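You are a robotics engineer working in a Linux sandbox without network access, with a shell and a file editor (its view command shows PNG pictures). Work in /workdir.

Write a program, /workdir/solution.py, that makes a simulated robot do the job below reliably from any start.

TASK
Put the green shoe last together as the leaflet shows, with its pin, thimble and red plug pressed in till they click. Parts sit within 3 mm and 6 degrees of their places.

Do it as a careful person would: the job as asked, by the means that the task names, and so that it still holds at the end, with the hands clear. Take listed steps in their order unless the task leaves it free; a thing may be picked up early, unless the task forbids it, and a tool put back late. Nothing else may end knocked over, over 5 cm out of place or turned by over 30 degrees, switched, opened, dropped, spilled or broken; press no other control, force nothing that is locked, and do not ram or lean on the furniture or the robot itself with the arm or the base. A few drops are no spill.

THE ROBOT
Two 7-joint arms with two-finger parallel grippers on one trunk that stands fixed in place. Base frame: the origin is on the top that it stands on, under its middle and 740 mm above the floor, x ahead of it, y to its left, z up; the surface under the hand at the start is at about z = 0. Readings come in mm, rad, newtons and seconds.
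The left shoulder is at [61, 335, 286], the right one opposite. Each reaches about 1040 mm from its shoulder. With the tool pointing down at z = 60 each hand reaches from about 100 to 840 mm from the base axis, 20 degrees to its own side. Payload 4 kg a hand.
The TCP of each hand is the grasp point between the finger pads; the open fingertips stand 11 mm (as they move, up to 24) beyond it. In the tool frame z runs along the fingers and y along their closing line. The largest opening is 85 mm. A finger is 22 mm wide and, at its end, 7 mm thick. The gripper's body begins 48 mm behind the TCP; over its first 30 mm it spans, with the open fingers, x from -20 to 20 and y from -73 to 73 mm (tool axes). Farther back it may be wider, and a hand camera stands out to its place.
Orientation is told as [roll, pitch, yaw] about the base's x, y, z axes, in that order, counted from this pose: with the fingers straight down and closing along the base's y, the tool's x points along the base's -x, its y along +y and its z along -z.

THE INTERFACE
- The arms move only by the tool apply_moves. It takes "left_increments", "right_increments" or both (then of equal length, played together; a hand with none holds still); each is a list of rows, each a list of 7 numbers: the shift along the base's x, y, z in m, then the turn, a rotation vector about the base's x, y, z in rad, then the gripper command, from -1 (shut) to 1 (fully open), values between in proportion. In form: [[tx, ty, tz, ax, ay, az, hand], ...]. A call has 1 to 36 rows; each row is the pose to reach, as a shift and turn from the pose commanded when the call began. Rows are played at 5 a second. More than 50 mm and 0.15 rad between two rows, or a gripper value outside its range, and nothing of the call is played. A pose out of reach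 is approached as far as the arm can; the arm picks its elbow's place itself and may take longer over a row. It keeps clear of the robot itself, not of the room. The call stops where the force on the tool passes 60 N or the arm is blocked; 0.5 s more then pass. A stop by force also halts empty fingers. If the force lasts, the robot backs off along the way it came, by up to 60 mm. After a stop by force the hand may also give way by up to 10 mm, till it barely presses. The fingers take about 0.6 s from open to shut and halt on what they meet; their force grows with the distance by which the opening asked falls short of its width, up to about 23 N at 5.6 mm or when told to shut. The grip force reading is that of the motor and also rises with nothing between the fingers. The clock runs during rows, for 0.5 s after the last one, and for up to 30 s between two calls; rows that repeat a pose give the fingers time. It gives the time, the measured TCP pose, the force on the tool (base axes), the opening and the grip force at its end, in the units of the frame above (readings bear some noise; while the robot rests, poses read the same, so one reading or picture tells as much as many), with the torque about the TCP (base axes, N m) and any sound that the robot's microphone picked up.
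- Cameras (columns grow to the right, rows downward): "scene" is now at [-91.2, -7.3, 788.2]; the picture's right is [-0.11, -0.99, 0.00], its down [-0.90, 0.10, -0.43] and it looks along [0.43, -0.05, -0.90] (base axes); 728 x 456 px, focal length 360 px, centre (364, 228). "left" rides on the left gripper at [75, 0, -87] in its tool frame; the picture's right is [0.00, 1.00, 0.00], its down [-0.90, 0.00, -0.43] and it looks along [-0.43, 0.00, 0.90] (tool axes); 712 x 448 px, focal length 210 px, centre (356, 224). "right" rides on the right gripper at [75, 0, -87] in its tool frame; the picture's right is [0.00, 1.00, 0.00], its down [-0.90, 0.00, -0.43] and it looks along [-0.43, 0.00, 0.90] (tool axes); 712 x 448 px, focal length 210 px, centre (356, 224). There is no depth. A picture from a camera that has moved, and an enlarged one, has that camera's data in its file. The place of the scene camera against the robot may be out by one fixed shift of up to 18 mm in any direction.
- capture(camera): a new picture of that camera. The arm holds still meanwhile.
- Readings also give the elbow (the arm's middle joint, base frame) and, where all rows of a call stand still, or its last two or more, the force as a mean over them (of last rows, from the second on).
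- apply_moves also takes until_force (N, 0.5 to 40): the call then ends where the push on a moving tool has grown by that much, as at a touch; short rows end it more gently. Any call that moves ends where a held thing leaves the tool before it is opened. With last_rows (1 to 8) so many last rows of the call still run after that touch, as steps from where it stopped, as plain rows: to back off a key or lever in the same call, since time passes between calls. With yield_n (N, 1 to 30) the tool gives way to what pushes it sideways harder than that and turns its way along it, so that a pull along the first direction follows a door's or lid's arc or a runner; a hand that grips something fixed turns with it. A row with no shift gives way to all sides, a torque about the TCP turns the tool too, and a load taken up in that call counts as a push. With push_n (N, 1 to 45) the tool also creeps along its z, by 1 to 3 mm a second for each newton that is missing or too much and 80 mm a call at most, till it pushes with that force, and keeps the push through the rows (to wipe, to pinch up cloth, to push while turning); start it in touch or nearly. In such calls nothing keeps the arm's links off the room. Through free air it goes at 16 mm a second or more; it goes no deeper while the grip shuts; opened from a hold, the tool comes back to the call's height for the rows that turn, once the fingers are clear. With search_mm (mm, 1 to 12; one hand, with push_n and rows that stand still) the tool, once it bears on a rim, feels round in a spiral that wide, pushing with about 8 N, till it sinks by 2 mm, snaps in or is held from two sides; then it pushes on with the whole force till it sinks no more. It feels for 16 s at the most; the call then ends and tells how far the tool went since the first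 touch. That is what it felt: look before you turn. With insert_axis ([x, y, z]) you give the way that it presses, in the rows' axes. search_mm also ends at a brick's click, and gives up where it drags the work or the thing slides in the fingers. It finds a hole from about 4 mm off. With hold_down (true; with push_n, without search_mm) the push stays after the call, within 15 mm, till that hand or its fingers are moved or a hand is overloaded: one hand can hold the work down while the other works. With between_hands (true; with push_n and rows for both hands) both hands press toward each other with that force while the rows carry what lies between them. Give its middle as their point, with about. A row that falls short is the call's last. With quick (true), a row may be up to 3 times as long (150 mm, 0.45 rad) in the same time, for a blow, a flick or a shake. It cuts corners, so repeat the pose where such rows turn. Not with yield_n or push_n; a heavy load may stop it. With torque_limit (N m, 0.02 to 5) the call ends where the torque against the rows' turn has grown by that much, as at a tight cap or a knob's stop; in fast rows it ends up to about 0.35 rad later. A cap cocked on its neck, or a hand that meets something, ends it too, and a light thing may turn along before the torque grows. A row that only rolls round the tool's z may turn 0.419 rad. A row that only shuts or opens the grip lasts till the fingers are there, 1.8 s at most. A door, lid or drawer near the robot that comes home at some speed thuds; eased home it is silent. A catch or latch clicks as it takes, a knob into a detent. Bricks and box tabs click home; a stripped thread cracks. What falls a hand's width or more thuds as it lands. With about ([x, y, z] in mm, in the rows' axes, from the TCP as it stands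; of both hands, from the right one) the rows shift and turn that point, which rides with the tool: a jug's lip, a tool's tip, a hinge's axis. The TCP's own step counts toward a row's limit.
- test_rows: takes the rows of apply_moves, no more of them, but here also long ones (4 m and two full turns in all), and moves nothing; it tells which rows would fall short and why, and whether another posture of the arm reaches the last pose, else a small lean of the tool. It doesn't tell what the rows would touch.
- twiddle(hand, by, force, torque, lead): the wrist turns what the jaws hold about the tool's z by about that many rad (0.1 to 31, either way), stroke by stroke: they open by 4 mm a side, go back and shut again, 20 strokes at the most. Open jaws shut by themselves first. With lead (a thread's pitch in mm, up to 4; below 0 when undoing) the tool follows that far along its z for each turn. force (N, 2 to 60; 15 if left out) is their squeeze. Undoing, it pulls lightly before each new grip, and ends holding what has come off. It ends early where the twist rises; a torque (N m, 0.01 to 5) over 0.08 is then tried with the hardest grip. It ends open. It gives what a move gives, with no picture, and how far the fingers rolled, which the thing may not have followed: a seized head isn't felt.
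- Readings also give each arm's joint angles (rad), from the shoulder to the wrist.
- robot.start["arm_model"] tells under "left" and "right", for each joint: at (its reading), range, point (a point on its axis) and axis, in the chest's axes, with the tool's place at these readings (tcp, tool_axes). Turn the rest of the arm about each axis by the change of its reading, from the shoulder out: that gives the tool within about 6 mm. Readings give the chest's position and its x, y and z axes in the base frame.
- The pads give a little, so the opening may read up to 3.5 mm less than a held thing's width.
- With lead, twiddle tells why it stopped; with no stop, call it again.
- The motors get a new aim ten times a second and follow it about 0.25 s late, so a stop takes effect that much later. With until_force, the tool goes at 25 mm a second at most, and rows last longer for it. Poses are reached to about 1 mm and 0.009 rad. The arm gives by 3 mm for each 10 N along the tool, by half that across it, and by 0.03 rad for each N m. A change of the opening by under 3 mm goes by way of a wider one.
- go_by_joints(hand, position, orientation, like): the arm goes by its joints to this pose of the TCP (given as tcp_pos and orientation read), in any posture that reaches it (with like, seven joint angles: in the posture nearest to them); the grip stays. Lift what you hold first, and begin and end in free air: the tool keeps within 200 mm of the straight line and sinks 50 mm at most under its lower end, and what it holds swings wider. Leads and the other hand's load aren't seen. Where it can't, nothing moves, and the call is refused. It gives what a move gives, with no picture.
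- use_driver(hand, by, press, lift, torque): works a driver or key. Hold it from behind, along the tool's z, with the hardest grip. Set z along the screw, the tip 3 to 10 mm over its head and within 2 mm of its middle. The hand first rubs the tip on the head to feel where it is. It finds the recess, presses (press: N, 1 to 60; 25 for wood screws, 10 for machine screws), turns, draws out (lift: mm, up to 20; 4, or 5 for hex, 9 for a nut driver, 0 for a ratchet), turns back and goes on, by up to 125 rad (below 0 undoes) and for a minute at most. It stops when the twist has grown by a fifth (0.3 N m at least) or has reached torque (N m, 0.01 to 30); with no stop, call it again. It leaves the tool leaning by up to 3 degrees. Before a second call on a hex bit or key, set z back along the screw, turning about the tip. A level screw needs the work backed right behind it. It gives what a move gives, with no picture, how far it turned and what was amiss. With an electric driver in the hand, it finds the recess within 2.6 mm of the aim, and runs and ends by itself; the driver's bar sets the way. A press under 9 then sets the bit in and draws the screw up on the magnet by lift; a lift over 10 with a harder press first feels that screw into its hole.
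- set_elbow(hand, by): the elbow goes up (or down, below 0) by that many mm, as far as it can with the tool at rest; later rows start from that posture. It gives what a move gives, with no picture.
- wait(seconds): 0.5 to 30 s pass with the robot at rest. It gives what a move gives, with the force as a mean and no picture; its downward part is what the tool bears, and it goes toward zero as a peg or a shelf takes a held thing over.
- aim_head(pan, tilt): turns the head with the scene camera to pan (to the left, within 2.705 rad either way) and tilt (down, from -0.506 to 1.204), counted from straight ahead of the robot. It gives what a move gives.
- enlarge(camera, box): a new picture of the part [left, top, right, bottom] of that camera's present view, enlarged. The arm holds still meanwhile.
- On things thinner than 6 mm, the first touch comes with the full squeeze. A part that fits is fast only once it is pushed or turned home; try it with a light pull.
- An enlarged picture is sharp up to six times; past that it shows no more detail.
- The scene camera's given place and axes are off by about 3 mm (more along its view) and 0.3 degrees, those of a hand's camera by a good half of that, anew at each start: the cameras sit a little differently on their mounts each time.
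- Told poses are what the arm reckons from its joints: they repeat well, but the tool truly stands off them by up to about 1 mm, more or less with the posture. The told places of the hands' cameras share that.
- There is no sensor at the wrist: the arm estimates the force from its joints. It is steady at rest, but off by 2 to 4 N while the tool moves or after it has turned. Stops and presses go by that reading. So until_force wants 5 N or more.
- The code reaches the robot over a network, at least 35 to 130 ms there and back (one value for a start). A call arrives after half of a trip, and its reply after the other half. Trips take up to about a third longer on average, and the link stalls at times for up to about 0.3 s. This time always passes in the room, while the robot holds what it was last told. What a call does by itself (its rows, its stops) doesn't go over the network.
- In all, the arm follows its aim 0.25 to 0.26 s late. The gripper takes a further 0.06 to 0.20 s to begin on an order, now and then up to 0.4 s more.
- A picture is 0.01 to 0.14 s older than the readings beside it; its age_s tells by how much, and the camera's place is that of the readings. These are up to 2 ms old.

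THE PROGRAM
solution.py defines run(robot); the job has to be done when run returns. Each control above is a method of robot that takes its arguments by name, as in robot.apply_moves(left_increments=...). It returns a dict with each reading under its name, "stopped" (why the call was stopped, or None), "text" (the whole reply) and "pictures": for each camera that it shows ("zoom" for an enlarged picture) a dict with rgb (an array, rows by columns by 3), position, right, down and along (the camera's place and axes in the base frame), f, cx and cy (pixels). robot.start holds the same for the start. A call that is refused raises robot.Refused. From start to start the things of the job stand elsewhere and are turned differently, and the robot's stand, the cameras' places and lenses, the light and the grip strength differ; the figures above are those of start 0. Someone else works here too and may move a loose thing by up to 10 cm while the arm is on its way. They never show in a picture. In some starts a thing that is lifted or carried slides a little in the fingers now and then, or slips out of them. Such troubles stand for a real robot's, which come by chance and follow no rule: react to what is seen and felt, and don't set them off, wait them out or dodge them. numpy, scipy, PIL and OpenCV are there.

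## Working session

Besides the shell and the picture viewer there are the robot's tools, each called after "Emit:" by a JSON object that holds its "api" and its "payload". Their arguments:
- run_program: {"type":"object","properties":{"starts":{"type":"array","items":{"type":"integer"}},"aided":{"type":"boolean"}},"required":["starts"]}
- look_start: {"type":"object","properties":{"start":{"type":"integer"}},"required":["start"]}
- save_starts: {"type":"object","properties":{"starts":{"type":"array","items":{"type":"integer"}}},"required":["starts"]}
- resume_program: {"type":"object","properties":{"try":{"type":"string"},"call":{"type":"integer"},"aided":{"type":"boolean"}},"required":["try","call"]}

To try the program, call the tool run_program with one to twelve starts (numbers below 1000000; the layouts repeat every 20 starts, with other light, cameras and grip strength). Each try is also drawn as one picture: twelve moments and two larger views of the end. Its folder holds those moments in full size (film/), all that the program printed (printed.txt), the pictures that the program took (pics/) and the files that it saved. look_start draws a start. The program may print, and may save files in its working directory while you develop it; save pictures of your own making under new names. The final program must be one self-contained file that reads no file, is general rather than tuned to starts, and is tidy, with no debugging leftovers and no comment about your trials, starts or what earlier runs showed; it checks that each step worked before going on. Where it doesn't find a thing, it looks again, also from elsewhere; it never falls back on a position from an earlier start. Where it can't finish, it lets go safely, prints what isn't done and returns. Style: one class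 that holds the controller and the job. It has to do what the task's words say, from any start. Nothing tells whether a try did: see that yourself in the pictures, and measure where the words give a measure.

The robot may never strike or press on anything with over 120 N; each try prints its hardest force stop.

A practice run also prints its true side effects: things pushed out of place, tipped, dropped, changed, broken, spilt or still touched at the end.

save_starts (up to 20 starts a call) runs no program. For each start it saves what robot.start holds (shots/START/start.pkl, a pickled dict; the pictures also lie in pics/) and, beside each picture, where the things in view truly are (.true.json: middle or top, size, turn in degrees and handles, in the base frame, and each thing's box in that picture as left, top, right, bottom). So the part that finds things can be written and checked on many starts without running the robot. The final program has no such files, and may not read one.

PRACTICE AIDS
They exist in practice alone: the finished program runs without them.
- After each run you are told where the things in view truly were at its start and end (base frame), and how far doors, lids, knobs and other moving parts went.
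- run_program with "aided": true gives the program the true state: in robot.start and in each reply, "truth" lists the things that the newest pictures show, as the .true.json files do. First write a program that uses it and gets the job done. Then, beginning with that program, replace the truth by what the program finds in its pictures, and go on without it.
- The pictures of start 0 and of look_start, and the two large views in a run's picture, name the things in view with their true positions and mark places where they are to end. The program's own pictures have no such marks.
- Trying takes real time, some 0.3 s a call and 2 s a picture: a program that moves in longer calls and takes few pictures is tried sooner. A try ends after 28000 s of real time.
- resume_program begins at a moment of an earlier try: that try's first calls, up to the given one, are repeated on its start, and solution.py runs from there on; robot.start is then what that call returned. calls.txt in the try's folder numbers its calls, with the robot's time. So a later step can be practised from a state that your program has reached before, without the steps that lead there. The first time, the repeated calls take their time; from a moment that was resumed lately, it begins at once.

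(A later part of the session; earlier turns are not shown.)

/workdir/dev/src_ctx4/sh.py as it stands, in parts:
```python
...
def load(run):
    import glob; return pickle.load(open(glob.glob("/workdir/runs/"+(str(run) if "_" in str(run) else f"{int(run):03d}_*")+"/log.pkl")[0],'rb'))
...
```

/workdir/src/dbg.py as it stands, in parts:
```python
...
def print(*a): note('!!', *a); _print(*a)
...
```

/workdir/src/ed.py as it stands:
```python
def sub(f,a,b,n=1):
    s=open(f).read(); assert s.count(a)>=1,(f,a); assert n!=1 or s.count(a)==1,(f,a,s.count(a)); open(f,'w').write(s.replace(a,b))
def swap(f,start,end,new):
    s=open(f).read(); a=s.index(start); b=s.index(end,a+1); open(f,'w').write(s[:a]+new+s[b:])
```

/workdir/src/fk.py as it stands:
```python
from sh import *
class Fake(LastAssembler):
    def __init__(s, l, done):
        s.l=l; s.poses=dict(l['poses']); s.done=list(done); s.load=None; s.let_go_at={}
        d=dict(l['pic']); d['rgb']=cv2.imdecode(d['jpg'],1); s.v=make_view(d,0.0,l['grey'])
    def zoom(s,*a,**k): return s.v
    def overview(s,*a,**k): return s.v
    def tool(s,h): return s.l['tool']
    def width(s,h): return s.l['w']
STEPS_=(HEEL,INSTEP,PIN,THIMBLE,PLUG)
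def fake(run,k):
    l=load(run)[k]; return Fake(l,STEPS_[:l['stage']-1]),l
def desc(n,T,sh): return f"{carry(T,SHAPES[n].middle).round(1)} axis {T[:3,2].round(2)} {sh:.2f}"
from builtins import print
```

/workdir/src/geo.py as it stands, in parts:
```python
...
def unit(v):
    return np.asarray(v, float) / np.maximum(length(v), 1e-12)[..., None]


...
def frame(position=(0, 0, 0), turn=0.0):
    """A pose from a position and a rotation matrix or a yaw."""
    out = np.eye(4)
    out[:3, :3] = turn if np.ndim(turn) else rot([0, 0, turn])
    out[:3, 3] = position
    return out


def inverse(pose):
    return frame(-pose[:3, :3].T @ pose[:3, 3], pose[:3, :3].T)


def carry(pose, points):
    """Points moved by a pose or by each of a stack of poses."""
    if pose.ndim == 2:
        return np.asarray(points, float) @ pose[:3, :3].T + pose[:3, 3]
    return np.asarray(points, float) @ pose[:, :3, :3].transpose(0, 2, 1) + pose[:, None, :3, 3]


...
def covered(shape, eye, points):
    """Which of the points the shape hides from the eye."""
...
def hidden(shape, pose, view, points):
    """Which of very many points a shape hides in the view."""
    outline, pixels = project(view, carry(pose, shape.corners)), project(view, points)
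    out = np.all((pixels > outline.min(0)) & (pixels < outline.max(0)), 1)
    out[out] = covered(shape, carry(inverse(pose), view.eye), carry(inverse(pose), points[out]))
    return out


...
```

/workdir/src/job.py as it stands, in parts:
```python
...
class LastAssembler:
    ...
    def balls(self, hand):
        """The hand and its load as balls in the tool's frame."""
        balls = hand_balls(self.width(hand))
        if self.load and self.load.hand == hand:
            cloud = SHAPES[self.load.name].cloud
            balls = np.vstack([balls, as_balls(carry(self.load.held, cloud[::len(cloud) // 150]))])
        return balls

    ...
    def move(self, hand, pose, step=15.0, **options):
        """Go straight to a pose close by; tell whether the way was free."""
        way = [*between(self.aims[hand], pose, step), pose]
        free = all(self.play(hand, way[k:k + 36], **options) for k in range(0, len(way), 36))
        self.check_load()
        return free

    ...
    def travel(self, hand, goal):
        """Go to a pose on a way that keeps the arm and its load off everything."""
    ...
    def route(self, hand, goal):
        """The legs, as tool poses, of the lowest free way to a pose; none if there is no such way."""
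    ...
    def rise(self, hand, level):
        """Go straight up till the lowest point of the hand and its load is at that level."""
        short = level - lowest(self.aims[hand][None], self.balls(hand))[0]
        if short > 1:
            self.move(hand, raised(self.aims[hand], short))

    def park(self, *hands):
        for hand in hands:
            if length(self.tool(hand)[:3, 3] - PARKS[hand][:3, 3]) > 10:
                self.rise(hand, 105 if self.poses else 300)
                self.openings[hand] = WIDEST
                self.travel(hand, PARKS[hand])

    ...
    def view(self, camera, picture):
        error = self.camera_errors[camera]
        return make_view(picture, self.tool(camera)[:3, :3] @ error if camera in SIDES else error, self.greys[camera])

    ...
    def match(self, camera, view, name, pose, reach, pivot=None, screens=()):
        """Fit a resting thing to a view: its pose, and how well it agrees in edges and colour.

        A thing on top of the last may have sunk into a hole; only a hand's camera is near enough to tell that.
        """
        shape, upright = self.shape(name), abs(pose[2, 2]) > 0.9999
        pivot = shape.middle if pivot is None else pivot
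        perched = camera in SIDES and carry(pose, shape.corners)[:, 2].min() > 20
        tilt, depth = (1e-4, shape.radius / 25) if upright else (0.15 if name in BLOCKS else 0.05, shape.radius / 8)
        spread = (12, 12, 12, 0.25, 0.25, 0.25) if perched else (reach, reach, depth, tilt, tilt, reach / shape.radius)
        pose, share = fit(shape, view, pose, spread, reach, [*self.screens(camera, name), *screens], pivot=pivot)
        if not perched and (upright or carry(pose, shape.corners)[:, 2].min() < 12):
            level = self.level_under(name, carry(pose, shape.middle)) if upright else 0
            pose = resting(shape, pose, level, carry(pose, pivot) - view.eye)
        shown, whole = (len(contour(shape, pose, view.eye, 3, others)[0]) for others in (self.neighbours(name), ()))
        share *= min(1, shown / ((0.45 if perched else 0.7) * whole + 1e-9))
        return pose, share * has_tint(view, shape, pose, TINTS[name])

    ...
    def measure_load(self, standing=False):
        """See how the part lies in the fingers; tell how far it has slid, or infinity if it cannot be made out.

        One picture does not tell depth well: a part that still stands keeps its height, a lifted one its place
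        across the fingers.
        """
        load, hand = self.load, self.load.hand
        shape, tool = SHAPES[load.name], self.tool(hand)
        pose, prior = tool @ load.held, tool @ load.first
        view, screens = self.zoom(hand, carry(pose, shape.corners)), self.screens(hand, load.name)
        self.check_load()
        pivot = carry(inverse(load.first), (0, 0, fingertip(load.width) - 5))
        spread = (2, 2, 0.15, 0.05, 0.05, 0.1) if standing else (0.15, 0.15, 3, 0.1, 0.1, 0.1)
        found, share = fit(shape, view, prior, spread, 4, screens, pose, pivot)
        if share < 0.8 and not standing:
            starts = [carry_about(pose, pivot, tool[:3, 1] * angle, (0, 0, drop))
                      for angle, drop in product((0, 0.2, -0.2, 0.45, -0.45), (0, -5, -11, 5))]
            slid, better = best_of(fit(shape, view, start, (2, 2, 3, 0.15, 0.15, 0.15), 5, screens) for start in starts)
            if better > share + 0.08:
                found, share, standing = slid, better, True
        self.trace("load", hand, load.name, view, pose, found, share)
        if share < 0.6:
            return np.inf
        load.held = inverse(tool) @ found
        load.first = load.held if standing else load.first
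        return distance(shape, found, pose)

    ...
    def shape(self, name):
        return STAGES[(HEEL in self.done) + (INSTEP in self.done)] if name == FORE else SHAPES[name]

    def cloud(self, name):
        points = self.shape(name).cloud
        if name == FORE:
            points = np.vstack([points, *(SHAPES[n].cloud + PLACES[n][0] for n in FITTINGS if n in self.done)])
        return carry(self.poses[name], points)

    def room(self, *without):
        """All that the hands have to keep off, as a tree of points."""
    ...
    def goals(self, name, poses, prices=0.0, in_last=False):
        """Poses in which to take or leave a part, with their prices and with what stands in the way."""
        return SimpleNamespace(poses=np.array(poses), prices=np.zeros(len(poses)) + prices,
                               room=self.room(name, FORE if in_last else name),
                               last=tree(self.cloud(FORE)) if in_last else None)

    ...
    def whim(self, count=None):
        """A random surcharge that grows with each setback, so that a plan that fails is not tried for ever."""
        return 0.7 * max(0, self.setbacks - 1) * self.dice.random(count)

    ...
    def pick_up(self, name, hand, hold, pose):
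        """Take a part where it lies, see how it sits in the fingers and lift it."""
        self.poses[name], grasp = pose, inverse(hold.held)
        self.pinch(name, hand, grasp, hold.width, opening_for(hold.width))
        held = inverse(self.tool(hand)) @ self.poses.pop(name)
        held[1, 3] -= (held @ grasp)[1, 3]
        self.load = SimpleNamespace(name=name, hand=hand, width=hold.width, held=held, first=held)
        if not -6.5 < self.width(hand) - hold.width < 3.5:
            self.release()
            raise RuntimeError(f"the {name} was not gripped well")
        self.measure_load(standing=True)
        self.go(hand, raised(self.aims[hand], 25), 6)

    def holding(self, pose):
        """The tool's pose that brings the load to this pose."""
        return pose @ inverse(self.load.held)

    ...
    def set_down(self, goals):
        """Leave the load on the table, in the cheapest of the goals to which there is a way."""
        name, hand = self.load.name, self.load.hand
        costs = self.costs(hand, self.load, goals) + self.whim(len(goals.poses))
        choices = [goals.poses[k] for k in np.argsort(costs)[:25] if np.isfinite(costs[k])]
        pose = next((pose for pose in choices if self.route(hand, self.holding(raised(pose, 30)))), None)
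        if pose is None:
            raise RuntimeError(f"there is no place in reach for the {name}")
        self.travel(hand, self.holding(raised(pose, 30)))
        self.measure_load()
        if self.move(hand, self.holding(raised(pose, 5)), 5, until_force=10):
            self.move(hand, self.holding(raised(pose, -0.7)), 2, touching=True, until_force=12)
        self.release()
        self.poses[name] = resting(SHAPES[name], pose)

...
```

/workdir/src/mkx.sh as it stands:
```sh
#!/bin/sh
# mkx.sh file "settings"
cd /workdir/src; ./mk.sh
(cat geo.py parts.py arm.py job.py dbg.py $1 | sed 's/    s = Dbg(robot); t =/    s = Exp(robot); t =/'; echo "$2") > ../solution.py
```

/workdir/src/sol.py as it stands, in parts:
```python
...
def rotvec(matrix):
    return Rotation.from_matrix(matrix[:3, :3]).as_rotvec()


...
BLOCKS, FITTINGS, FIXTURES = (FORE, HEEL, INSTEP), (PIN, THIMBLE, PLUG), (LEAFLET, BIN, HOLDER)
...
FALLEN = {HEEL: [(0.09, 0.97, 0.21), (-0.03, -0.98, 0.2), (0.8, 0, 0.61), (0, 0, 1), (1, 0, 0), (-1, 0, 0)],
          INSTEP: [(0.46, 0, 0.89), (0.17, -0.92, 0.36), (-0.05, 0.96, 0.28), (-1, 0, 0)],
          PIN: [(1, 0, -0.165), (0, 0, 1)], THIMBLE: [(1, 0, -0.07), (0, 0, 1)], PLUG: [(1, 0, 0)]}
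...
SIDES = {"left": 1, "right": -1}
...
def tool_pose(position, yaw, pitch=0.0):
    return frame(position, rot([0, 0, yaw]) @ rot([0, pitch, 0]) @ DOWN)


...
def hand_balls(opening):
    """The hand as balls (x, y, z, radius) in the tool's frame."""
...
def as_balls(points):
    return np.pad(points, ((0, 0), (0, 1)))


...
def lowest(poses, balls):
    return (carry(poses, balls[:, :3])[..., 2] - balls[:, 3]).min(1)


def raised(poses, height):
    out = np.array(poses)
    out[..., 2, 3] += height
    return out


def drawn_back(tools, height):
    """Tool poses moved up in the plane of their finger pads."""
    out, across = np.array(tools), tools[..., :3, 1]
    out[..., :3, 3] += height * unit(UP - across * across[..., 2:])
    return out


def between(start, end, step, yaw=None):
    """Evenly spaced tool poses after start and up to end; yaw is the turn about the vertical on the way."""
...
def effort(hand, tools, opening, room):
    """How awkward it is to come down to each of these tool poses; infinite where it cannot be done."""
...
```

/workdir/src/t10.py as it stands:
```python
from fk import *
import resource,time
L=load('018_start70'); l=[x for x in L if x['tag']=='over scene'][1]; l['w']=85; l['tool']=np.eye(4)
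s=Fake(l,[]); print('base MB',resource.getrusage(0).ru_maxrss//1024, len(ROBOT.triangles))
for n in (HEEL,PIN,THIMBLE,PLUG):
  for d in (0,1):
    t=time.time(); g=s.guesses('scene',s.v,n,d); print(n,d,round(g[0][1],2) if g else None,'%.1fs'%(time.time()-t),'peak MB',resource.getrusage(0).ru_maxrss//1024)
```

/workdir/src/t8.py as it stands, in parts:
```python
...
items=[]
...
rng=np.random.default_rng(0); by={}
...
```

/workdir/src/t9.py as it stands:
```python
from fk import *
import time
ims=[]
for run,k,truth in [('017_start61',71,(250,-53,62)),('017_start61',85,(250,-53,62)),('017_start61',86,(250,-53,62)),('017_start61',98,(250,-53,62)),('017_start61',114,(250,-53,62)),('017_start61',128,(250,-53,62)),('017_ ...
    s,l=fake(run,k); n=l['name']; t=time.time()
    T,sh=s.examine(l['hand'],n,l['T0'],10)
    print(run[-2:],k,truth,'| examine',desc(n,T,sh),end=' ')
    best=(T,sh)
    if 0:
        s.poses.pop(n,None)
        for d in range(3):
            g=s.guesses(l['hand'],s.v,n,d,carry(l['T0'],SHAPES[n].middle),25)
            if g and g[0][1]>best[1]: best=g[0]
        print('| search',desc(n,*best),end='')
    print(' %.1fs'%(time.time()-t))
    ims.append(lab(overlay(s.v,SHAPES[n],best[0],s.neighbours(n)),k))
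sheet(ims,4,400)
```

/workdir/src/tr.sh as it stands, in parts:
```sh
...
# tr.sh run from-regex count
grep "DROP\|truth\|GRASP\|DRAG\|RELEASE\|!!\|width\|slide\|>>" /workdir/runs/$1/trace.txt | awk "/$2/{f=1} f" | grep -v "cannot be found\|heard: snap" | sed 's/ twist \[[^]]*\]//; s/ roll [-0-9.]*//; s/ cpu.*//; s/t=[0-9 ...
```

```bash
cd /workdir/src && python3 - <<'EOF'
from ed import *
J='job.py'
sub('geo.py','''    out[out] = covered(shape, carry(inverse(pose), view.eye), carry(inverse(pose), points[out]))
''','''    eye, pieces = carry(inverse(pose), view.eye), np.array_split(points[out], out.sum() // 2000 + 1)
    out[out] = np.concatenate([covered(shape, eye, carry(inverse(pose), piece)) for piece in pieces])
''')
sub(J,'''            balls = np.vstack([balls, as_balls(carry(self.load.held, cloud[::len(cloud) // 150]))])
''','''            points = carry(self.load.held, cloud[::len(cloud) // 150])
            balls = np.vstack([balls, as_balls(points), as_balls(points + (0, 0, self.load.sag))])
''')
sub(J,'''        """The hand and its load as balls in the tool's frame."""''','''        """The hand and its load, however far that may have sagged, as balls in the tool's frame."""''')
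sub(J,'''        if share < 0.6:
            return np.inf
        load.held''','''        load.sag = shape.radius * (share < 0.6)
        if share < 0.6:
            return np.inf
        load.held''')
sub(J,'''held=held, first=held)''','''held=held, first=held, sag=0.0)''')
swap(J,'''        name, hand = self.load.name, self.load.hand
        costs = self.costs(hand, self.load, goals) + self.whim''','''        if self.move(hand, self.holding(raised(pose, 5))''','''        name, hand, above = self.load.name, self.load.hand, 30 + self.load.sag
        costs = self.costs(hand, self.load, goals) + self.whim(len(goals.poses))
        choices = [goals.poses[k] for k in np.argsort(costs)[:25] if np.isfinite(costs[k])]
        pose = next((pose for pose in choices if self.route(hand, self.holding(raised(pose, above)))), None)
        if pose is None:
            raise RuntimeError(f"there is no place in reach for the {name}")
        self.travel(hand, self.holding(raised(pose, above)))
        self.measure_load()
''')
sub(J,'''            name, hand = self.load.name, self.load.hand
            self.rise(hand, 95''','''            name, hand = self.load.name, self.load.hand
            self.measure_load()
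            self.rise(hand, 95''')
sub(J,'''        tilt, depth = (1e-4, shape.radius / 25) if upright else (0.15 if name in BLOCKS else 0.05, shape.radius / 8)
''','''        lying = name in FITTINGS and abs(pose[2, 2] + unit(FALLEN[name][0])[2]) < 1e-3
        tilt, depth = 1e-4 if upright or lying else 0.15, shape.radius / (25 if upright else 8)
''')
EOF
./mk.sh; python3 t10.py | tail -3; python3 t9.py | cut -c1-100; grep -n "def release" -A8 job.py
```

```text
steel thimble 1 0.7 5.8s peak MB 314
size plug 0 0.85 1.1s peak MB 315
size plug 1 0.9 1.6s peak MB 315
61 71 (250, -53, 62) | examine [249.9 -53.5  60.3] axis [-0.25 -0.55  0.79] 0.95  1.9s
61 85 (250, -53, 62) | examine [247.8 -53.8  60.5] axis [-0.27 -0.53  0.8 ] 0.94  1.7s
61 86 (250, -53, 62) | examine [247.6 -53.4  61.2] axis [-0.26 -0.54  0.8 ] 0.98  1.7s
61 98 (250, -53, 62) | examine [250.  -53.9  59.3] axis [-0.27 -0.54  0.8 ] 0.95  1.7s
61 114 (250, -53, 62) | examine [249.9 -53.8  60.4] axis [-0.27 -0.55  0.79] 0.98  1.7s
61 128 (250, -53, 62) | examine [249.5 -53.3  60.8] axis [-0.26 -0.55  0.79] 0.93  2.0s
61 144 (250, -53, 62) | examine [250.5 -53.8  59.6] axis [-0.26 -0.54  0.8 ] 0.94  1.7s
62 132 (245, 3, 82) | examine [242.3   3.4  82.8] axis [-0.51 -0.25  0.82] 0.81  2.2s
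62 134 (245, 3, 82) | examine [239.3   2.2  89.4] axis [-0.52 -0.33  0.79] 0.83  2.1s
60 112 (387, 11, 7) | examine [386.5  12.2   7. ] axis [-0.68  0.74 -0.  ] 0.92  1.4s
60 113 (387, 11, 7) | examine [386.5  12.2   7. ] axis [-0.67  0.74 -0.  ] 0.97  1.5s
612:    def release(self):
613-        """Let go of the load and draw the fingers off it."""
614-        load, pose = self.load, self.unload()
615-        self.grip(load.hand, max(load.width, 13) + (22 if load.name in BLOCKS else 9), touching=True)
616-        short = carry(pose, SHAPES[load.name].corners)[:, 2].max() - lowest(self.aims[load.hand][None], self.balls(load.hand))[0]
617-        self.move(load.hand, drawn_back(self.aims[load.hand], max(0, short) + 15))
618-
619-    def set_down(self, goals):
620-        """Leave the load on the table, in the cheapest of the goals to which there is a way."""
```

```bash
cd /workdir/src && ./mkx.sh x4.py "VICTIMS = FITTINGS; WHEN = (1,1,2,2,3,4,5); SEED = 0"
```

```text
(no output)
```

Emit:
{"api": "run_program", "payload": {"starts": [77,78,79,80,81,82,83,84], "aided": true}}

```text
start 77: the program ran to its end; ended at 792 s after 565 calls; force stops 0; side effects: none; picture: runs/019_start77/film.png
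truly, at the start (base frame, mm): last forepart middle [263.0, -86.0, 23.0], turned -33.0 degrees; last heel part middle [274.0, 161.0, 39.0], turned 113.0 degrees; instep block middle [280.0, 333.0, 21.0], turned 92.0 degrees; lock pin middle [140.0, 46.0, 17.0], turned -64.0 degrees; steel thimble middle [462.0, -168.0, 16.0], turned -9.0 degrees; leaflet middle [497.0, 101.0, 133.0], turned -97.0 degrees; fittings holder middle [276.0, -220.0, 8.0], turned -90.0 degrees; parts bin middle [501.0, -425.0, 63.0], turned -94.0 degrees
truly, at the end (base frame, mm): last forepart middle [262.0, -86.0, 23.0], turned -33.0 degrees; last heel part middle [172.0, -31.0, 39.0], turned -34.0 degrees; instep block middle [224.0, -65.0, 57.0], turned -33.0 degrees; lock pin middle [235.0, -75.0, 41.0], turned -5.0 degrees; steel thimble middle [153.0, -15.0, 64.0], turned -97.0 degrees; size plug middle [178.0, -30.0, 74.0], turned -5.0 degrees; parts bin middle [501.0, -425.0, 63.0], turned -94.0 degrees; fittings holder middle [276.0, -220.0, 8.0], turned -90.0 degrees; leaflet middle [497.0, 101.0, 133.0], turned -97.0 degrees
Trying again: the last heel part is not where it was seen.
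Trying again: the lock pin is not between the fingers.
Trying again: the steel thimble is not between the fingers.
Trying again: the size plug is not between the fingers.
Trying again: the size plug does not lie as it seemed to.
The shoe last is put together.
DONE 5 t 791.8 calls 565 cpu 150

start 78: the program ran to its end; ended at 374 s after 299 calls; force stops 0; side effects: none; picture: runs/019_start78/film.png
truly, at the start (base frame, mm): last forepart middle [337.0, -93.0, 23.0], turned 47.0 degrees; last heel part middle [282.0, 84.0, 39.0], turned 13.0 degrees; instep block middle [425.0, 68.0, 21.0], turned 3.0 degrees; lock pin middle [451.0, -142.0, 17.0], turned -29.0 degrees; steel thimble middle [181.0, -191.0, 16.0], turned 8.0 degrees; leaflet middle [623.0, -80.0, 133.0], turned -90.0 degrees; parts bin middle [601.0, -525.0, 63.0], turned -94.0 degrees; fittings holder middle [376.0, -320.0, 8.0], turned -90.0 degrees
truly, at the end (base frame, mm): last forepart middle [292.0, -99.0, 23.0], turned -59.0 degrees; last heel part middle [236.0, -11.0, 39.0], turned -59.0 degrees; instep block middle [267.0, -63.0, 57.0], turned -59.0 degrees; lock pin middle [272.0, -77.0, 41.0], turned 56.0 degrees; steel thimble middle [225.0, 12.0, 64.0], turned 16.0 degrees; size plug middle [241.0, -12.0, 74.0], turned 68.0 degrees; fittings holder middle [376.0, -320.0, 8.0], turned -90.0 degrees; parts bin middle [601.0, -525.0, 63.0], turned -94.0 degrees
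Trying again: the lock pin is not between the fingers.
Trying again: the steel thimble is not between the fingers.
Trying again: the size plug is not between the fingers.
Trying again: the size plug does not lie as it seemed to.
The shoe last is put together.
DONE 5 t 373.5 calls 299 cpu 52

start 79: the program ran to its end; ended at 812 s after 536 calls; force stops 0; side effects: none; picture: runs/019_start79/film.png
truly, at the start (base frame, mm): last forepart middle [322.0, -128.0, 23.0], turned -32.0 degrees; last heel part middle [292.0, 146.0, 39.0], turned 142.0 degrees; instep block middle [303.0, 325.0, 21.0], turned -147.0 degrees; lock pin middle [192.0, -114.0, 17.0], turned 48.0 degrees; steel thimble middle [358.0, -339.0, 16.0], turned -97.0 degrees; size plug middle [314.0, -4.0, 7.0], turned -129.0 degrees; leaflet middle [523.0, -30.0, 133.0], turned -90.0 degrees; parts bin middle [501.0, -475.0, 63.0], turned -94.0 degrees; fittings holder middle [276.0, -270.0, 8.0], turned -90.0 degrees
truly, at the end (base frame, mm): last forepart middle [290.0, -100.0, 23.0], turned -61.0 degrees; last heel part middle [236.0, -10.0, 39.0], turned -61.0 degrees; instep block middle [265.0, -63.0, 57.0], turned -61.0 degrees; lock pin middle [270.0, -77.0, 41.0], turned 11.0 degrees; steel thimble middle [226.0, 13.0, 64.0], turned 45.0 degrees; size plug middle [241.0, -11.0, 74.0], turned 133.0 degrees; parts bin middle [501.0, -475.0, 63.0], turned -94.0 degrees; fittings holder middle [276.0, -270.0, 8.0], turned -90.0 degrees
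Trying again: the instep block was not gripped well.
Trying again: the lock pin is not between the fingers.
Trying again: the steel thimble is not between the fingers.
Trying again: the steel thimble does not lie as it seemed to.
Trying again: the size plug is not between the fingers.
Trying again: the size plug does not lie as it seemed to.
The shoe last is put together.
DONE 5 t 811.8 calls 536 cpu 219

start 80: the program ran to its end; ended at 833 s after 591 calls; force stops 0; side effects: none; picture: runs/019_start80/film.png
truly, at the start (base frame, mm): last forepart middle [231.0, -86.0, 23.0], turned 23.0 degrees; last heel part middle [269.0, 128.0, 39.0], turned 78.0 degrees; instep block middle [90.0, 152.0, 21.0], turned 9.0 degrees; lock pin middle [211.0, 10.0, 17.0], turned 41.0 degrees; steel thimble middle [347.0, -135.0, 16.0], turned -42.0 degrees; size plug middle [334.0, -262.0, 23.0], turned -79.0 degrees; leaflet middle [490.0, 94.0, 133.0], turned -89.0 degrees; fittings holder middle [326.0, -260.0, 8.0], turned -54.0 degrees; parts bin middle [501.0, -425.0, 63.0], turned -94.0 degrees
truly, at the end (base frame, mm): last forepart middle [79.0, -65.0, 23.0], turned -92.0 degrees; last heel part middle [79.0, 40.0, 39.0], turned -91.0 degrees; instep block middle [77.0, -21.0, 57.0], turned -93.0 degrees; lock pin middle [74.0, -36.0, 41.0], turned -116.0 degrees; steel thimble middle [82.0, 65.0, 64.0], turned -7.0 degrees; size plug middle [82.0, 37.0, 81.0], turned -24.0 degrees; parts bin middle [501.0, -425.0, 63.0], turned -94.0 degrees; fittings holder middle [326.0, -260.0, 8.0], turned -54.0 degrees; leaflet middle [490.0, 94.0, 133.0], turned -89.0 degrees
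Trying again: the lock pin is not between the fingers.
Trying again: the left hand did not get through.
Trying again: the steel thimble is not between the fingers.
Trying again: the size plug is not between the fingers.
Trying again: there is no room for the fingers at the size plug.
Trying again: the size plug does not lie as it seemed to.
Trying again: the size plug does not lie as it seemed to.
Trying again: the size plug does not lie as it seemed to.
Trying again: there is no room for the fingers at the size plug.
Trying again: the size plug does not lie as it seemed to.
Trying again: the size plug does not lie as it seemed to.
Trying again: the size plug is not where it was seen.
Not in place: size plug.
DONE 4 t 832.5 calls 591 cpu 196

start 81: the program ran to its end; ended at 541 s after 413 calls; force stops 0; side effects: none; picture: runs/019_start81/film.png
truly, at the start (base frame, mm): last forepart middle [265.0, -20.0, 23.0], turned 54.0 degrees; last heel part middle [446.0, 115.0, 39.0], turned 89.0 degrees; instep block middle [308.0, 247.0, 21.0], turned -56.0 degrees; lock pin middle [429.0, -39.0, 17.0], turned 148.0 degrees; steel thimble middle [263.0, -303.0, 16.0], turned 26.0 degrees; size plug middle [419.0, -348.0, 7.0], turned -76.0 degrees; leaflet middle [603.0, 5.0, 133.0], turned -90.0 degrees; fittings holder middle [376.0, -220.0, 8.0], turned -90.0 degrees; parts bin middle [601.0, -425.0, 63.0], turned -94.0 degrees
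truly, at the end (base frame, mm): last forepart middle [265.0, -21.0, 23.0], turned 55.0 degrees; last heel part middle [208.0, -110.0, 39.0], turned 55.0 degrees; instep block middle [242.0, -59.0, 57.0], turned 55.0 degrees; lock pin middle [253.0, -49.0, 41.0], turned 164.0 degrees; steel thimble middle [191.0, -129.0, 64.0], turned -125.0 degrees; size plug middle [207.0, -104.0, 74.0], turned -46.0 degrees; fittings holder middle [376.0, -220.0, 8.0], turned -90.0 degrees; parts bin middle [601.0, -425.0, 63.0], turned -94.0 degrees
Trying again: the last heel part is not where it was seen.
Trying again: the steel thimble is not between the fingers.
Trying again: the size plug is not between the fingers.
The shoe last is put together.
DONE 5 t 540.8 calls 413 cpu 135

start 82: the program ran to its end; ended at 202 s after 156 calls; force stops 0; side effects: none; picture: runs/019_start82/film.png
truly, at the start (base frame, mm): last forepart middle [177.0, -189.0, 23.0], turned 143.0 degrees; last heel part middle [180.0, -3.0, 39.0], turned 61.0 degrees; instep block middle [403.0, 193.0, 21.0], turned 112.0 degrees; lock pin middle [337.0, -200.0, 17.0], turned 35.0 degrees; steel thimble middle [310.0, -160.0, 16.0], turned 50.0 degrees; size plug middle [424.0, -311.0, 7.0], turned -179.0 degrees; leaflet middle [562.0, -129.0, 133.0], turned -87.0 degrees; parts bin middle [551.0, -575.0, 63.0], turned -94.0 degrees; fittings holder middle [326.0, -370.0, 8.0], turned -90.0 degrees
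truly, at the end (base frame, mm): last forepart middle [83.0, -205.0, 23.0], turned 163.0 degrees; last heel part middle [180.0, -3.0, 39.0], turned 61.0 degrees; instep block middle [403.0, 193.0, 21.0], turned 112.0 degrees; lock pin middle [337.0, -200.0, 17.0], turned 35.0 degrees; steel thimble middle [310.0, -160.0, 16.0], turned 50.0 degrees; size plug middle [424.0, -311.0, 7.0], turned -179.0 degrees; fittings holder middle [326.0, -370.0, 8.0], turned -90.0 degrees; parts bin middle [551.0, -575.0, 63.0], turned -94.0 degrees; leaflet middle [562.0, -129.0, 133.0], turned -87.0 degrees
Trying again: the last forepart is not where it was seen.
Trying again: there is no free way for the right hand.
Trying again: there is no free way for the right hand.
Trying again: there is no free way for the right hand.
Trying again: there is no free way for the right hand.
Trying again: the left hand did not get through.
Trying again: there is no free way for the right hand.
Trying again: there is no free way for the right hand.
Trying again: there is no free way for the right hand.
Trying again: there is no free way for the right hand.
Trying again: the left hand was stopped on its way.
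Trying again: the left hand was stopped on its way.
Trying again: the left hand was stopped on its way.
Trying again: the left hand was stopped on its way.
Trying again: there is no free way for the right hand.
Trying again: there is no free way for the right hand.
Not in place: last heel part, instep block, lock pin, steel thimble, size plug.
DONE 0 t 200.2 calls 156 cpu 61

start 83: the program ran to its end; ended at 394 s after 304 calls; force stops 0; side effects: none; picture: runs/019_start83/film.png
truly, at the start (base frame, mm): last forepart middle [232.0, -223.0, 23.0], turned -93.0 degrees; last heel part middle [263.0, 22.0, 39.0], turned -17.0 degrees; instep block middle [218.0, 252.0, 21.0], turned 157.0 degrees; lock pin middle [486.0, -267.0, 17.0], turned -1.0 degrees; steel thimble middle [379.0, -48.0, 16.0], turned -129.0 degrees; size plug middle [177.0, -372.0, 7.0], turned -166.0 degrees; leaflet middle [551.0, 1.0, 133.0], turned -90.0 degrees; parts bin middle [551.0, -575.0, 63.0], turned -94.0 degrees; fittings holder middle [326.0, -370.0, 8.0], turned -90.0 degrees
truly, at the end (base frame, mm): last forepart middle [291.0, -161.0, 23.0], turned -61.0 degrees; last heel part middle [237.0, -71.0, 39.0], turned -61.0 degrees; instep block middle [266.0, -124.0, 57.0], turned -61.0 degrees; lock pin middle [272.0, -138.0, 41.0], turned -153.0 degrees; steel thimble middle [227.0, -48.0, 64.0], turned -98.0 degrees; size plug middle [243.0, -73.0, 74.0], turned -78.0 degrees; fittings holder middle [326.0, -370.0, 8.0], turned -90.0 degrees; parts bin middle [551.0, -575.0, 63.0], turned -94.0 degrees
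Trying again: the lock pin is not between the fingers.
Trying again: the steel thimble is not between the fingers.
Trying again: the size plug is not between the fingers.
The shoe last is put together.
DONE 5 t 394.2 calls 304 cpu 81

start 84: the program ran to its end; ended at 777 s after 521 calls; force stops 0; side effects: none; picture: runs/019_start84/film.png
truly, at the start (base frame, mm): last forepart middle [210.0, -59.0, 23.0], turned -175.0 degrees; last heel part middle [71.0, 118.0, 39.0], turned 82.0 degrees; instep block middle [188.0, 139.0, 21.0], turned -57.0 degrees; lock pin middle [254.0, -164.0, 17.0], turned -35.0 degrees; steel thimble middle [5.0, -91.0, 16.0], turned -39.0 degrees; size plug middle [88.0, -142.0, 7.0], turned 38.0 degrees; leaflet middle [412.0, -1.0, 133.0], turned -88.0 degrees; parts bin middle [401.0, -475.0, 63.0], turned -94.0 degrees; fittings holder middle [176.0, -270.0, 8.0], turned -90.0 degrees
truly, at the end (base frame, mm): last forepart middle [231.0, -69.0, 23.0], turned -60.0 degrees; last heel part middle [175.0, 20.0, 39.0], turned -60.0 degrees; instep block middle [206.0, -33.0, 57.0], turned -59.0 degrees; lock pin middle [211.0, -47.0, 41.0], turned -14.0 degrees; steel thimble middle [165.0, 43.0, 64.0], turned 161.0 degrees; size plug middle [180.0, 19.0, 74.0], turned -128.0 degrees; parts bin middle [401.0, -475.0, 63.0], turned -94.0 degrees; fittings holder middle [176.0, -270.0, 8.0], turned -90.0 degrees
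Trying again: the instep block is not between the fingers.
Trying again: the lock pin is not between the fingers.
Trying again: the steel thimble is not between the fingers.
Trying again: the size plug is not between the fingers.
Trying again: the size plug does not lie as it seemed to.
Trying again: the size plug is not between the fingers.
Trying again: the size plug does not lie as it seemed to.
The shoe last is put together.
DONE 5 t 777.4 calls 521 cpu 142
```

```bash
cd /workdir/src; sed -n '/GRASP/,$p' ../runs/019_start82/trace.txt | grep -v "measure s" | cut -c1-230 | head -36
```

```text
[49] t=24.4 GRASP last forepart left [ 178. -195.   20.] w 75.5 tilt -0.0 roll 0.0 twist [-2.43] down [ 0.  0. -1.] cpu 36
  [54/21] measure l last fore 0.89 moved [-0.6  2.6  0. ] [ 0.  -0.  -0.8] at [ 175.9 -191.1   22.5]
  [56/22] measure l last fore 0.01 moved [-0.3  0.  -0. ] [0.  0.  0.2] at [ 175.6 -191.1   22.5]
  [61/24] measure l last fore 0.92 moved [-0.  -0.1  0. ] [ 0. -0. -0.] at [  82.1 -207.    22.5]
!! Trying again: the last forepart is not where it was seen.
   ## truth last heel part [180.0, -3.0, 39.0] [109.0, 63.0, 78.0] mine [178.  -6.  39.]
  [69] stand left [56.43, 5.84] F [0.7, 0.5, -0.5]
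[69] t=83.8 GRASP last forepart right [  81. -207.   20.] w 75.5 tilt -45.0 roll 0.0 twist [-0.16] down [ 0.  0. -1.] cpu 39
!! Trying again: there is no free way for the right hand.
   ## truth last heel part [180.0, -3.0, 39.0] [109.0, 63.0, 78.0] mine [178.  -6.  39.]
  [73] stand left [56.43, 5.84] F [0.7, 0.5, -0.5]
[73] t=83.8 GRASP last forepart right [  81. -207.   20.] w 75.5 tilt -45.0 roll 0.0 twist [-0.16] down [ 0.  0. -1.] cpu 41
!! Trying again: there is no free way for the right hand.
   ## truth last heel part [180.0, -3.0, 39.0] [109.0, 63.0, 78.0] mine [178.  -6.  39.]
  [77] stand left [56.43, 5.84] F [0.7, 0.5, -0.5]
[77] t=83.8 GRASP last forepart right [  81. -207.   20.] w 75.5 tilt -45.0 roll 0.0 twist [-0.16] down [ 0.  0. -1.] cpu 43
!! Trying again: there is no free way for the right hand.
   ## truth last heel part [180.0, -3.0, 39.0] [109.0, 63.0, 78.0] mine [178.  -6.  39.]
  [81] stand left [56.43, 5.84] F [0.7, 0.5, -0.5]
[81] t=83.8 GRASP last forepart right [  81. -207.   20.] w 75.5 tilt -45.0 roll 0.0 twist [-0.16] down [ 0.  0. -1.] cpu 44
!! Trying again: there is no free way for the right hand.
   ## truth last heel part [180.0, -3.0, 39.0] [109.0, 63.0, 78.0] mine [178.  -6.  39.]
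  [85] stand left [56.43, 5.84] F [0.7, 0.5, -0.5]
[85] t=83.8 GRASP last forepart left [  85. -208.   20.] w 75.5 tilt -15.0 roll 0.0 twist [-1.45] down [ 0.  0. -1.] cpu 46
  [89/30] measure l last fore 0.90 moved [ 0.8 -0.5  0. ] [ 0.  -0.   0.3] at [  83.  -207.4   22.5]
   >> 90 apply_moves ["left hand out of reach, approached as far as the arm can: row 3 (row 3: the arm would meet the robot's body; s"] w 85.0 85.0
!! Trying again: the left hand did not get through.
   ## truth last heel part [180.0, -3.0, 39.0] [109.0, 63.0, 78.0] mine [178.  -6.  39.]
  [99] stand left [56.4, 5.84] F [1.7, 1.2, -1.9]
[99] t=118.9 GRASP last forepart right [  82. -207.   20.] w 75.5 tilt -45.0 roll 0.0 twist [-0.16] down [ 0.  0. -1.] cpu 48
!! Trying again: there is no free way for the right hand.
   ## truth last heel part [180.0, -3.0, 39.0] [109.0, 63.0, 78.0] mine [178.  -6.  39.]
  [103] stand left [56.4, 5.84] F [1.7, 1.2, -1.9]
[103] t=118.9 GRASP last forepart right [  82. -207.   20.] w 75.5 tilt -45.0 roll 0.0 twist [-0.16] down [ 0.  0. -1.] cpu 49
!! Trying again: there is no free way for the right hand.
   ## truth last heel part [180.0, -3.0, 39.0] [109.0, 63.0, 78.0] mine [178.  -6.  39.]
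```

View /workdir/runs/019_start82/film.png

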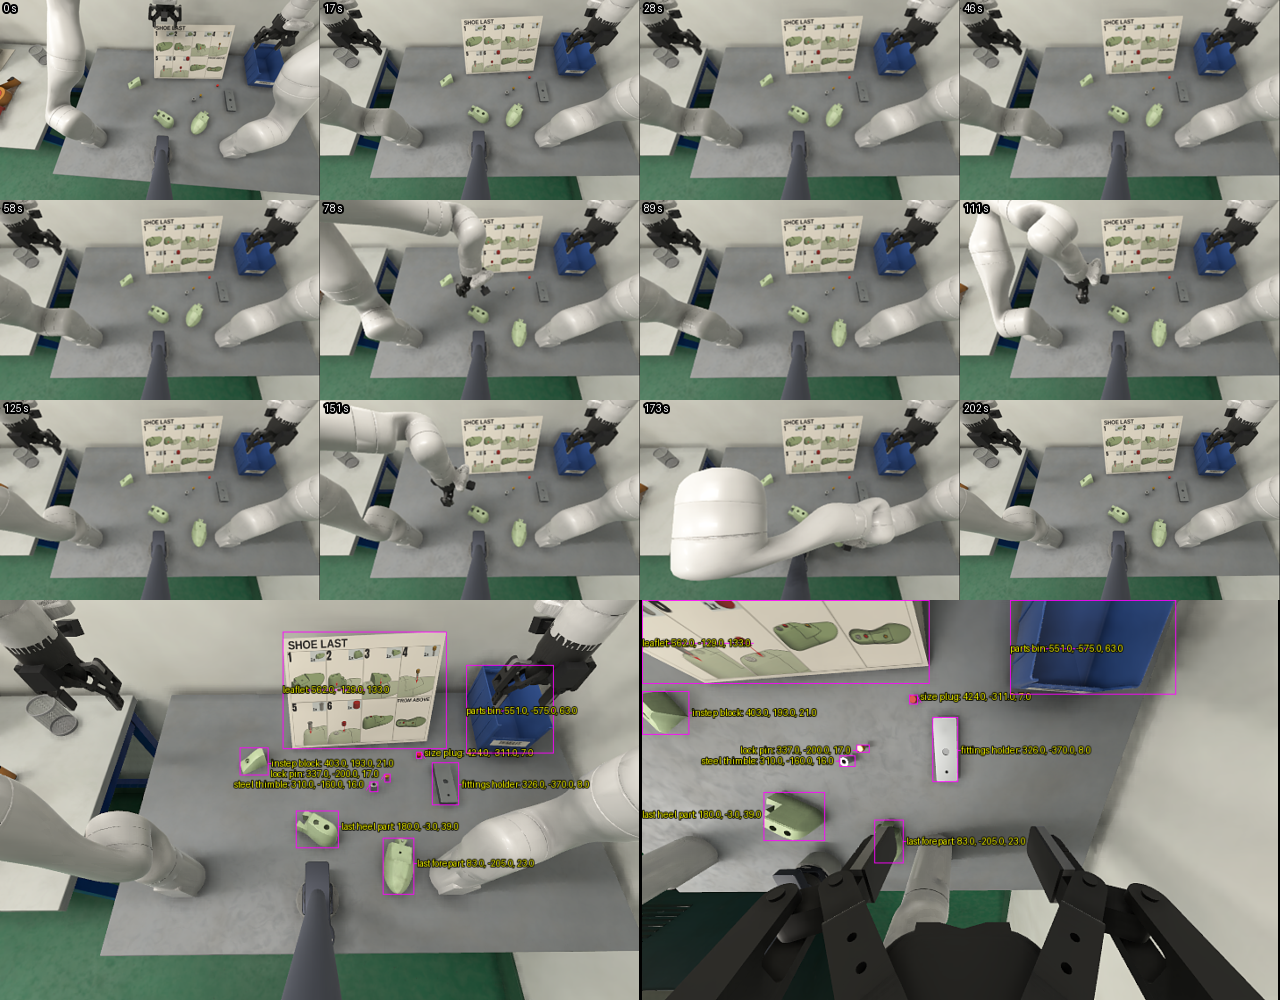

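```bash
cd /workdir/src; grep -h ">>\|GRASP.* left" ../runs/019_start82/trace.txt | cut -c1-200 | head -14; echo; grep -h ">>\|GRASP\|!!\|RELEASE\|stand\|DRAG\|##" ../runs/019_start80/trace.txt | grep -v snap | sed 's/ cpu.*//; s/t=[0-9.]* //; s/\.0\b//g; s/Trying again: the//; s/  */ /g' | cut -c1-170 | head -48; cat x2.py | head -30
```

```text
[49] t=24.4 GRASP last forepart left [ 178. -195.   20.] w 75.5 tilt -0.0 roll 0.0 twist [-2.43] down [ 0.  0. -1.] cpu 36
[85] t=83.8 GRASP last forepart left [  85. -208.   20.] w 75.5 tilt -15.0 roll 0.0 twist [-1.45] down [ 0.  0. -1.] cpu 46
   >> 90 apply_moves ["left hand out of reach, approached as far as the arm can: row 3 (row 3: the arm would meet the robot's body; s"] w 85.0 85.0
[115] t=118.9 GRASP last forepart left [  86. -208.   20.] w 75.5 tilt -15.0 roll 0.0 twist [-1.45] down [ 0.  0. -1.] cpu 54
   >> 117 apply_moves ['left hand out of reach, approached as far as the arm can: row 15 (row 15: the arm would meet the other arm; sh'] w 85.0 85.0
[124] t=145.3 GRASP last forepart left [  86. -208.   20.] w 75.5 tilt -15.0 roll 0.0 twist [-1.45] down [ 0.  0. -1.] cpu 56
   >> 126 apply_moves ['left hand out of reach, approached as far as the arm can: row 15 (row 15: the arm would meet the other arm; sh'] w 85.0 85.0
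[133] t=164.0 GRASP last forepart left [  86. -208.   20.] w 75.5 tilt -15.0 roll 0.0 twist [-1.45] down [ 0.  0. -1.] cpu 58
   >> 135 apply_moves ['left hand out of reach, approached as far as the arm can: row 15 (row 15: the arm would meet the other arm; sh'] w 85.0 85.0
[142] t=182.8 GRASP last forepart left [  86. -208.   20.] w 75.5 tilt 15.0 roll -0.0 twist [1.69] down [ 0.  0. -1.] cpu 60
   >> 144 apply_moves ["left hand out of reach, approached as far as the arm can: row 12 (row 12: the arm would meet the robot's body;"] w 85.0 85.0

 ## truth last heel part [269, 128, 39] [109, 63, 78] mine [269. 129. 39.]
 [46] stand left [10.42, 6.78] F [-1.3, 1.1, -1.1]
[46] GRASP last forepart left [228. -87. 20.] w 75.5 tilt 0 roll 0 twist [1.6] down [-0. 0. -1.]
[64] RELEASE last forepart w 73.5 tilt 0 down [-0. 0. -1.] at [ 241. -137. 23.]
[73] GRASP last heel part left [265. 116. 39.] w 59 tilt 15 roll 0 twist [2.66] down [ 0. 0. -1.]
[96] RELEASE last heel part w 57.4 tilt 15 down [ 0. -0. -1.] at [292. -46. 40.]
 ## truth instep block [90, 152, 21] [76, 54, 42] mine [ 89. 152. 21.]
[108] GRASP instep block right [ 65. 146. 24.] w 48.5 tilt 0 roll -0 twist [-1.42] down [-0. -0. -1.]
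[134] RELEASE instep block w 48 tilt -1 down [ 0.01 -0. -1. ] at [258. -99. 57.]
 ## truth lock pin [211, 10, 17] [13, 13, 34] mine [211. 10. 17.]
[146] GRASP lock pin right [211. 10. 51.] w 13 tilt 0 roll -0 twist [0.67] down [ 0. -0. -1.]
 ## DROP lock pin at [208. 10. 67.]
!! lock pin is not between the fingers.
 ## truth lock pin [202, 11, 5] [13, 13, 34] mine [202. 10. 6.]
[169] GRASP lock pin right [195. 11. 28.] w 13 tilt -9 roll 0 twist [-0.86] down [ 0.99 -0.01 -0.16]
[183] RELEASE lock pin w 13.3 tilt -10 down [ 0.99 -0. -0.16] at [200. 30. 4.]
 ## truth lock pin [204, 29, 5] [13, 13, 34] mine [200. 30. 6.]
[194] GRASP lock pin left [191. 14. 29.] w 13 tilt -36 roll 0 twist [-0.32] down [ 0.99 -0. -0.16]
 >> 211 apply_moves ['left hand out of reach, approached as far as the arm can: row 3 (row 3: the arm would meet the other arm; shor'] w 12.7 85.2
!! left hand did not get through.
[218] RELEASE lock pin w 12.7 tilt 46 down [ 0. -0. -1.] at [200. 30. 18.]
 ## truth lock pin [198, 29, 17] [13, 13, 34] mine [200. 30. 17.]
[228] GRASP lock pin right [200. 30. 51.] w 13 tilt 0 roll 0 twist [0.63] down [-0. -0. -1.]
[250] RELEASE lock pin w 12.7 tilt 0 down [ 0.01 0. -1. ] at [ 249. -108. 53.]
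 ## truth steel thimble [347, -135, 16] [18, 18, 32] mine [ 347. -136. 16.]
[271] GRASP steel thimble right [ 347. -136. 50.] w 18 tilt -0 roll -0 twist [-0.08] down [ 0. -0. -1.]
 ## DROP steel thimble at [305. -24. 102.]
!! steel thimble is not between the fingers.
 ## truth size plug [334, -262, 23] [14, 14, 13] mine [ 335. -263. 23.]
[306] GRASP size plug right [ 333. -263. 48.] w 14 tilt -15 roll 0 twist [0.] down [-0. 0. -1.]
 ## DROP size plug at [291. -49. 88.]
!! size plug is not between the fingers.
 ## truth size plug [291, -49, 81] [14, 14, 13] mine [289. -48. 86.]
[341] GRASP size plug right [281. -48. 111.] w 14 tilt 2 roll 4 twist [2.16] down [ 0.43 -0.18 -0.88]
!! re is no room for the fingers at the size plug.
 ## truth size plug [291, -49, 81] [14, 14, 13] mine [289. -50. 80.]
[352] DRAG last forepart left [ 245. -113. 18.] w 72 tilt 0 [-43. 25. 0.]
 ## truth size plug [249, -25, 81] [14, 14, 13] mine [247. -24. 86.]
[377] GRASP size plug right [240. -24. 111.] w 14 tilt 5 roll 1 twist [2.21] down [ 0.41 0.12 -0.91]
!! size plug does not lie as it seemed to.
 ## truth size plug [249, -25, 81] [14, 14, 13] mine [246. -26. 80.]
[387] DRAG last forepart left [212. -74. 22.] w 68 tilt -15 [-48. 13. 0.]
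 ## truth size plug [196, -12, 81] [14, 14, 13] mine [194. -11. 85.]
[413] GRASP size plug left [183. -11. 109.] w 14 tilt 5 roll 2 twist [1.51] down [ 0.33 -0.12 -0.94]
!! size plug does not lie as it seemed to.
 ## truth size plug [196, -12, 81] [14, 14, 13] mine [197. -12. 81.]
[423] DRAG last forepart left [171. -45. 24.] w 60 tilt -15 [ 35. -35. 0.]
 ## truth size plug [232, -47, 81] [14, 14, 13] mine [230. -46. 86.]

class Exp(Dbg):
    def plan_grasp(s, name, goals): return s.hand, s.hold
    def run(s):
        s.prepare()
        s.hand = 'left'
        for name, point, pitches in ((INSTEP, (-8, 0, 39), (0, 0, -30, -30, 20)), (INSTEP, (-17, 0, 38), (0, 0, -30, -30, 20))):
          for pitch in np.radians(pitches):
            try:
                s.clear_hands()
                s.survey([name])
                ways = [tool_pose(np.array(point) + UP * 8 * abs(np.sin(pitch)), yaw, pitch) @ frame((0, 0, -fingertip(WIDTHS[name]))) for yaw in (0, np.pi)]
                opts = [(effort(h, (s.poses[name] @ w)[None], 78, s.room(name))[0], h, k) for h in SIDES for k, w in enumerate(ways)]
                c, s.hand, k = min(opts); s.hold = ways[k]
                if not np.isfinite(c): print('skip', point, np.degrees(pitch).round()); continue
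                start = s.poses[name]; out = []
                s.pick_up(name, None); out.append(round(s.width(s.hand), 1))
                for d in ((0, 30, 10), (0, -30, -10)):
                    s.go(s.hand, shifted(s.aims[s.hand], d), 4); out.append(round(s.width(s.hand), 1))
                s.measure_load(s.hand)
                s.move(s.hand, s.holding(raised(start, 0.5)), 4, until_force=10)
                s.poses[name] = resting(SHAPES[name], s.release(s.hand))
                print('ok', point, np.degrees(pitch).round(), k, out)
            except RuntimeError as e: print('FAIL', point, np.degrees(pitch).round(), k, e)
Dbg = Exp
```

```bash
cd /workdir/src; cat > x5.py <<'EOF'

class Exp(Dbg):
    """Compares the reach model with test_rows."""
    def run(s):
        s.park(*SIDES); rng=np.random.default_rng(SEED); room=s.room(); out=[]; shown=set()
        while len(out)<COUNT:
            hand=rng.choice(list(SIDES)); p=(rng.uniform(-60,330),rng.uniform(-330,330),rng.choice((22,35,100)))
            T=tool_pose(p,rng.uniform(-np.pi,np.pi),np.radians(rng.choice((0,0,0,15,-15,30,-30,45,-45,60,-60))))
            if lowest(T[None],hand_balls(60))[0]<-5: continue
            e=effort(hand,T[None],60,room)[0]
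            if not np.isfinite(e): continue
            H=drawn_back(T,100); legs=s.route(hand,H)
            rec=dict(hand=hand,T=T,e=e,routed=bool(legs),text=None)
            if legs:
                way=np.vstack(legs); way=[*way[::-(len(way)//26+1)][::-1],*between(H,T,26)]
                aim=s.aims[hand]
                rows=[np.r_[(q[:3,3]-aim[:3,3])/1000,rotvec(q@inverse(aim)),0.4].tolist() for q in way]
                try: r=s.robot.test_rows(**{hand+'_increments':rows}); rec['text']=r['text']; rec['keys']={k:v for k,v in r.items() if k!='text'}
                except s.robot.Refused as x: rec['text']='REFUSED '+str(x)
                rec['way']=np.array(way)
            out.append(rec)
        pickle.dump(out,open('reach.pkl','wb'))
EOF
./mkx.sh x5.py "COUNT = 700; SEED = 0"
```

```text
(no output)
```

Emit:
{"api": "run_program", "payload": {"starts": [82], "aided": true}}

```text
start 82: the program ran to its end; ended at 53 s after 680 calls; force stops 0; side effects: none; picture: runs/020_start82/film.png
truly, at the start (base frame, mm): last forepart middle [177.0, -189.0, 23.0], turned 143.0 degrees; last heel part middle [180.0, -3.0, 39.0], turned 61.0 degrees; instep block middle [403.0, 193.0, 21.0], turned 112.0 degrees; lock pin middle [337.0, -200.0, 17.0], turned 35.0 degrees; steel thimble middle [310.0, -160.0, 16.0], turned 50.0 degrees; size plug middle [424.0, -311.0, 7.0], turned -179.0 degrees; leaflet middle [562.0, -129.0, 133.0], turned -87.0 degrees; parts bin middle [551.0, -575.0, 63.0], turned -94.0 degrees; fittings holder middle [326.0, -370.0, 8.0], turned -90.0 degrees
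truly, at the end (base frame, mm): last forepart middle [177.0, -189.0, 23.0], turned 143.0 degrees; last heel part middle [180.0, -3.0, 39.0], turned 61.0 degrees; instep block middle [403.0, 193.0, 21.0], turned 112.0 degrees; lock pin middle [337.0, -200.0, 17.0], turned 35.0 degrees; steel thimble middle [310.0, -160.0, 16.0], turned 50.0 degrees; size plug middle [424.0, -311.0, 7.0], turned -179.0 degrees; fittings holder middle [326.0, -370.0, 8.0], turned -90.0 degrees; parts bin middle [551.0, -575.0, 63.0], turned -94.0 degrees; leaflet middle [562.0, -129.0, 133.0], turned -87.0 degrees
DONE 0 t 15.9 calls 6 cpu 9
```

```bash
cd /workdir/src; cat > t11.py <<'EOF'
from fk import *
import re,glob,collections
D=pickle.load(open(sorted(glob.glob('../runs/*/reach.pkl'))[-1],'rb'))
c=collections.Counter(); ex={}
for d in D:
    k='no route' if not d['routed'] else re.sub(r'[-\d.]+(, [-\d.]+)*','#',d['text']).replace('left','H').replace('right','H')[:75]
    c[k]+=1; ex[k]=d
for k,n in c.most_common(9): print(n,repr((ex[k]['text'] or k)[:420]), list(ex[k].get('keys',{}))[:6])
EOF
python3 t11.py
```

```text
606 'every row is in reach' ['stopped', 'every row is in reach', 'truth', 'pictures']
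51 "right hand would fall short: row 15, 16, 17, 18, 19 (row 15: the arm would meet the robot's body; short by 4.0 mm and 0.681 rad; another posture of the arm reaches the last pose)" ['stopped', 'right hand would fall short', 'truth', 'pictures']
26 'no route' []
11 'left hand would fall short: row 18, 19, 20 (row 18: joint 6, 7 at its end (1 is at the shoulder); short by 2.0 mm and 0.297 rad; another posture of the arm reaches the last pose)' ['stopped', 'left hand would fall short', 'truth', 'pictures']
6 'left hand would fall short: row 16, 17, 18, 19, 20 (row 16: the arm would meet the other arm; short by 11.0 mm and 1.484 rad; another posture of the arm reaches the last pose)' ['stopped', 'left hand would fall short', 'truth', 'pictures']
```

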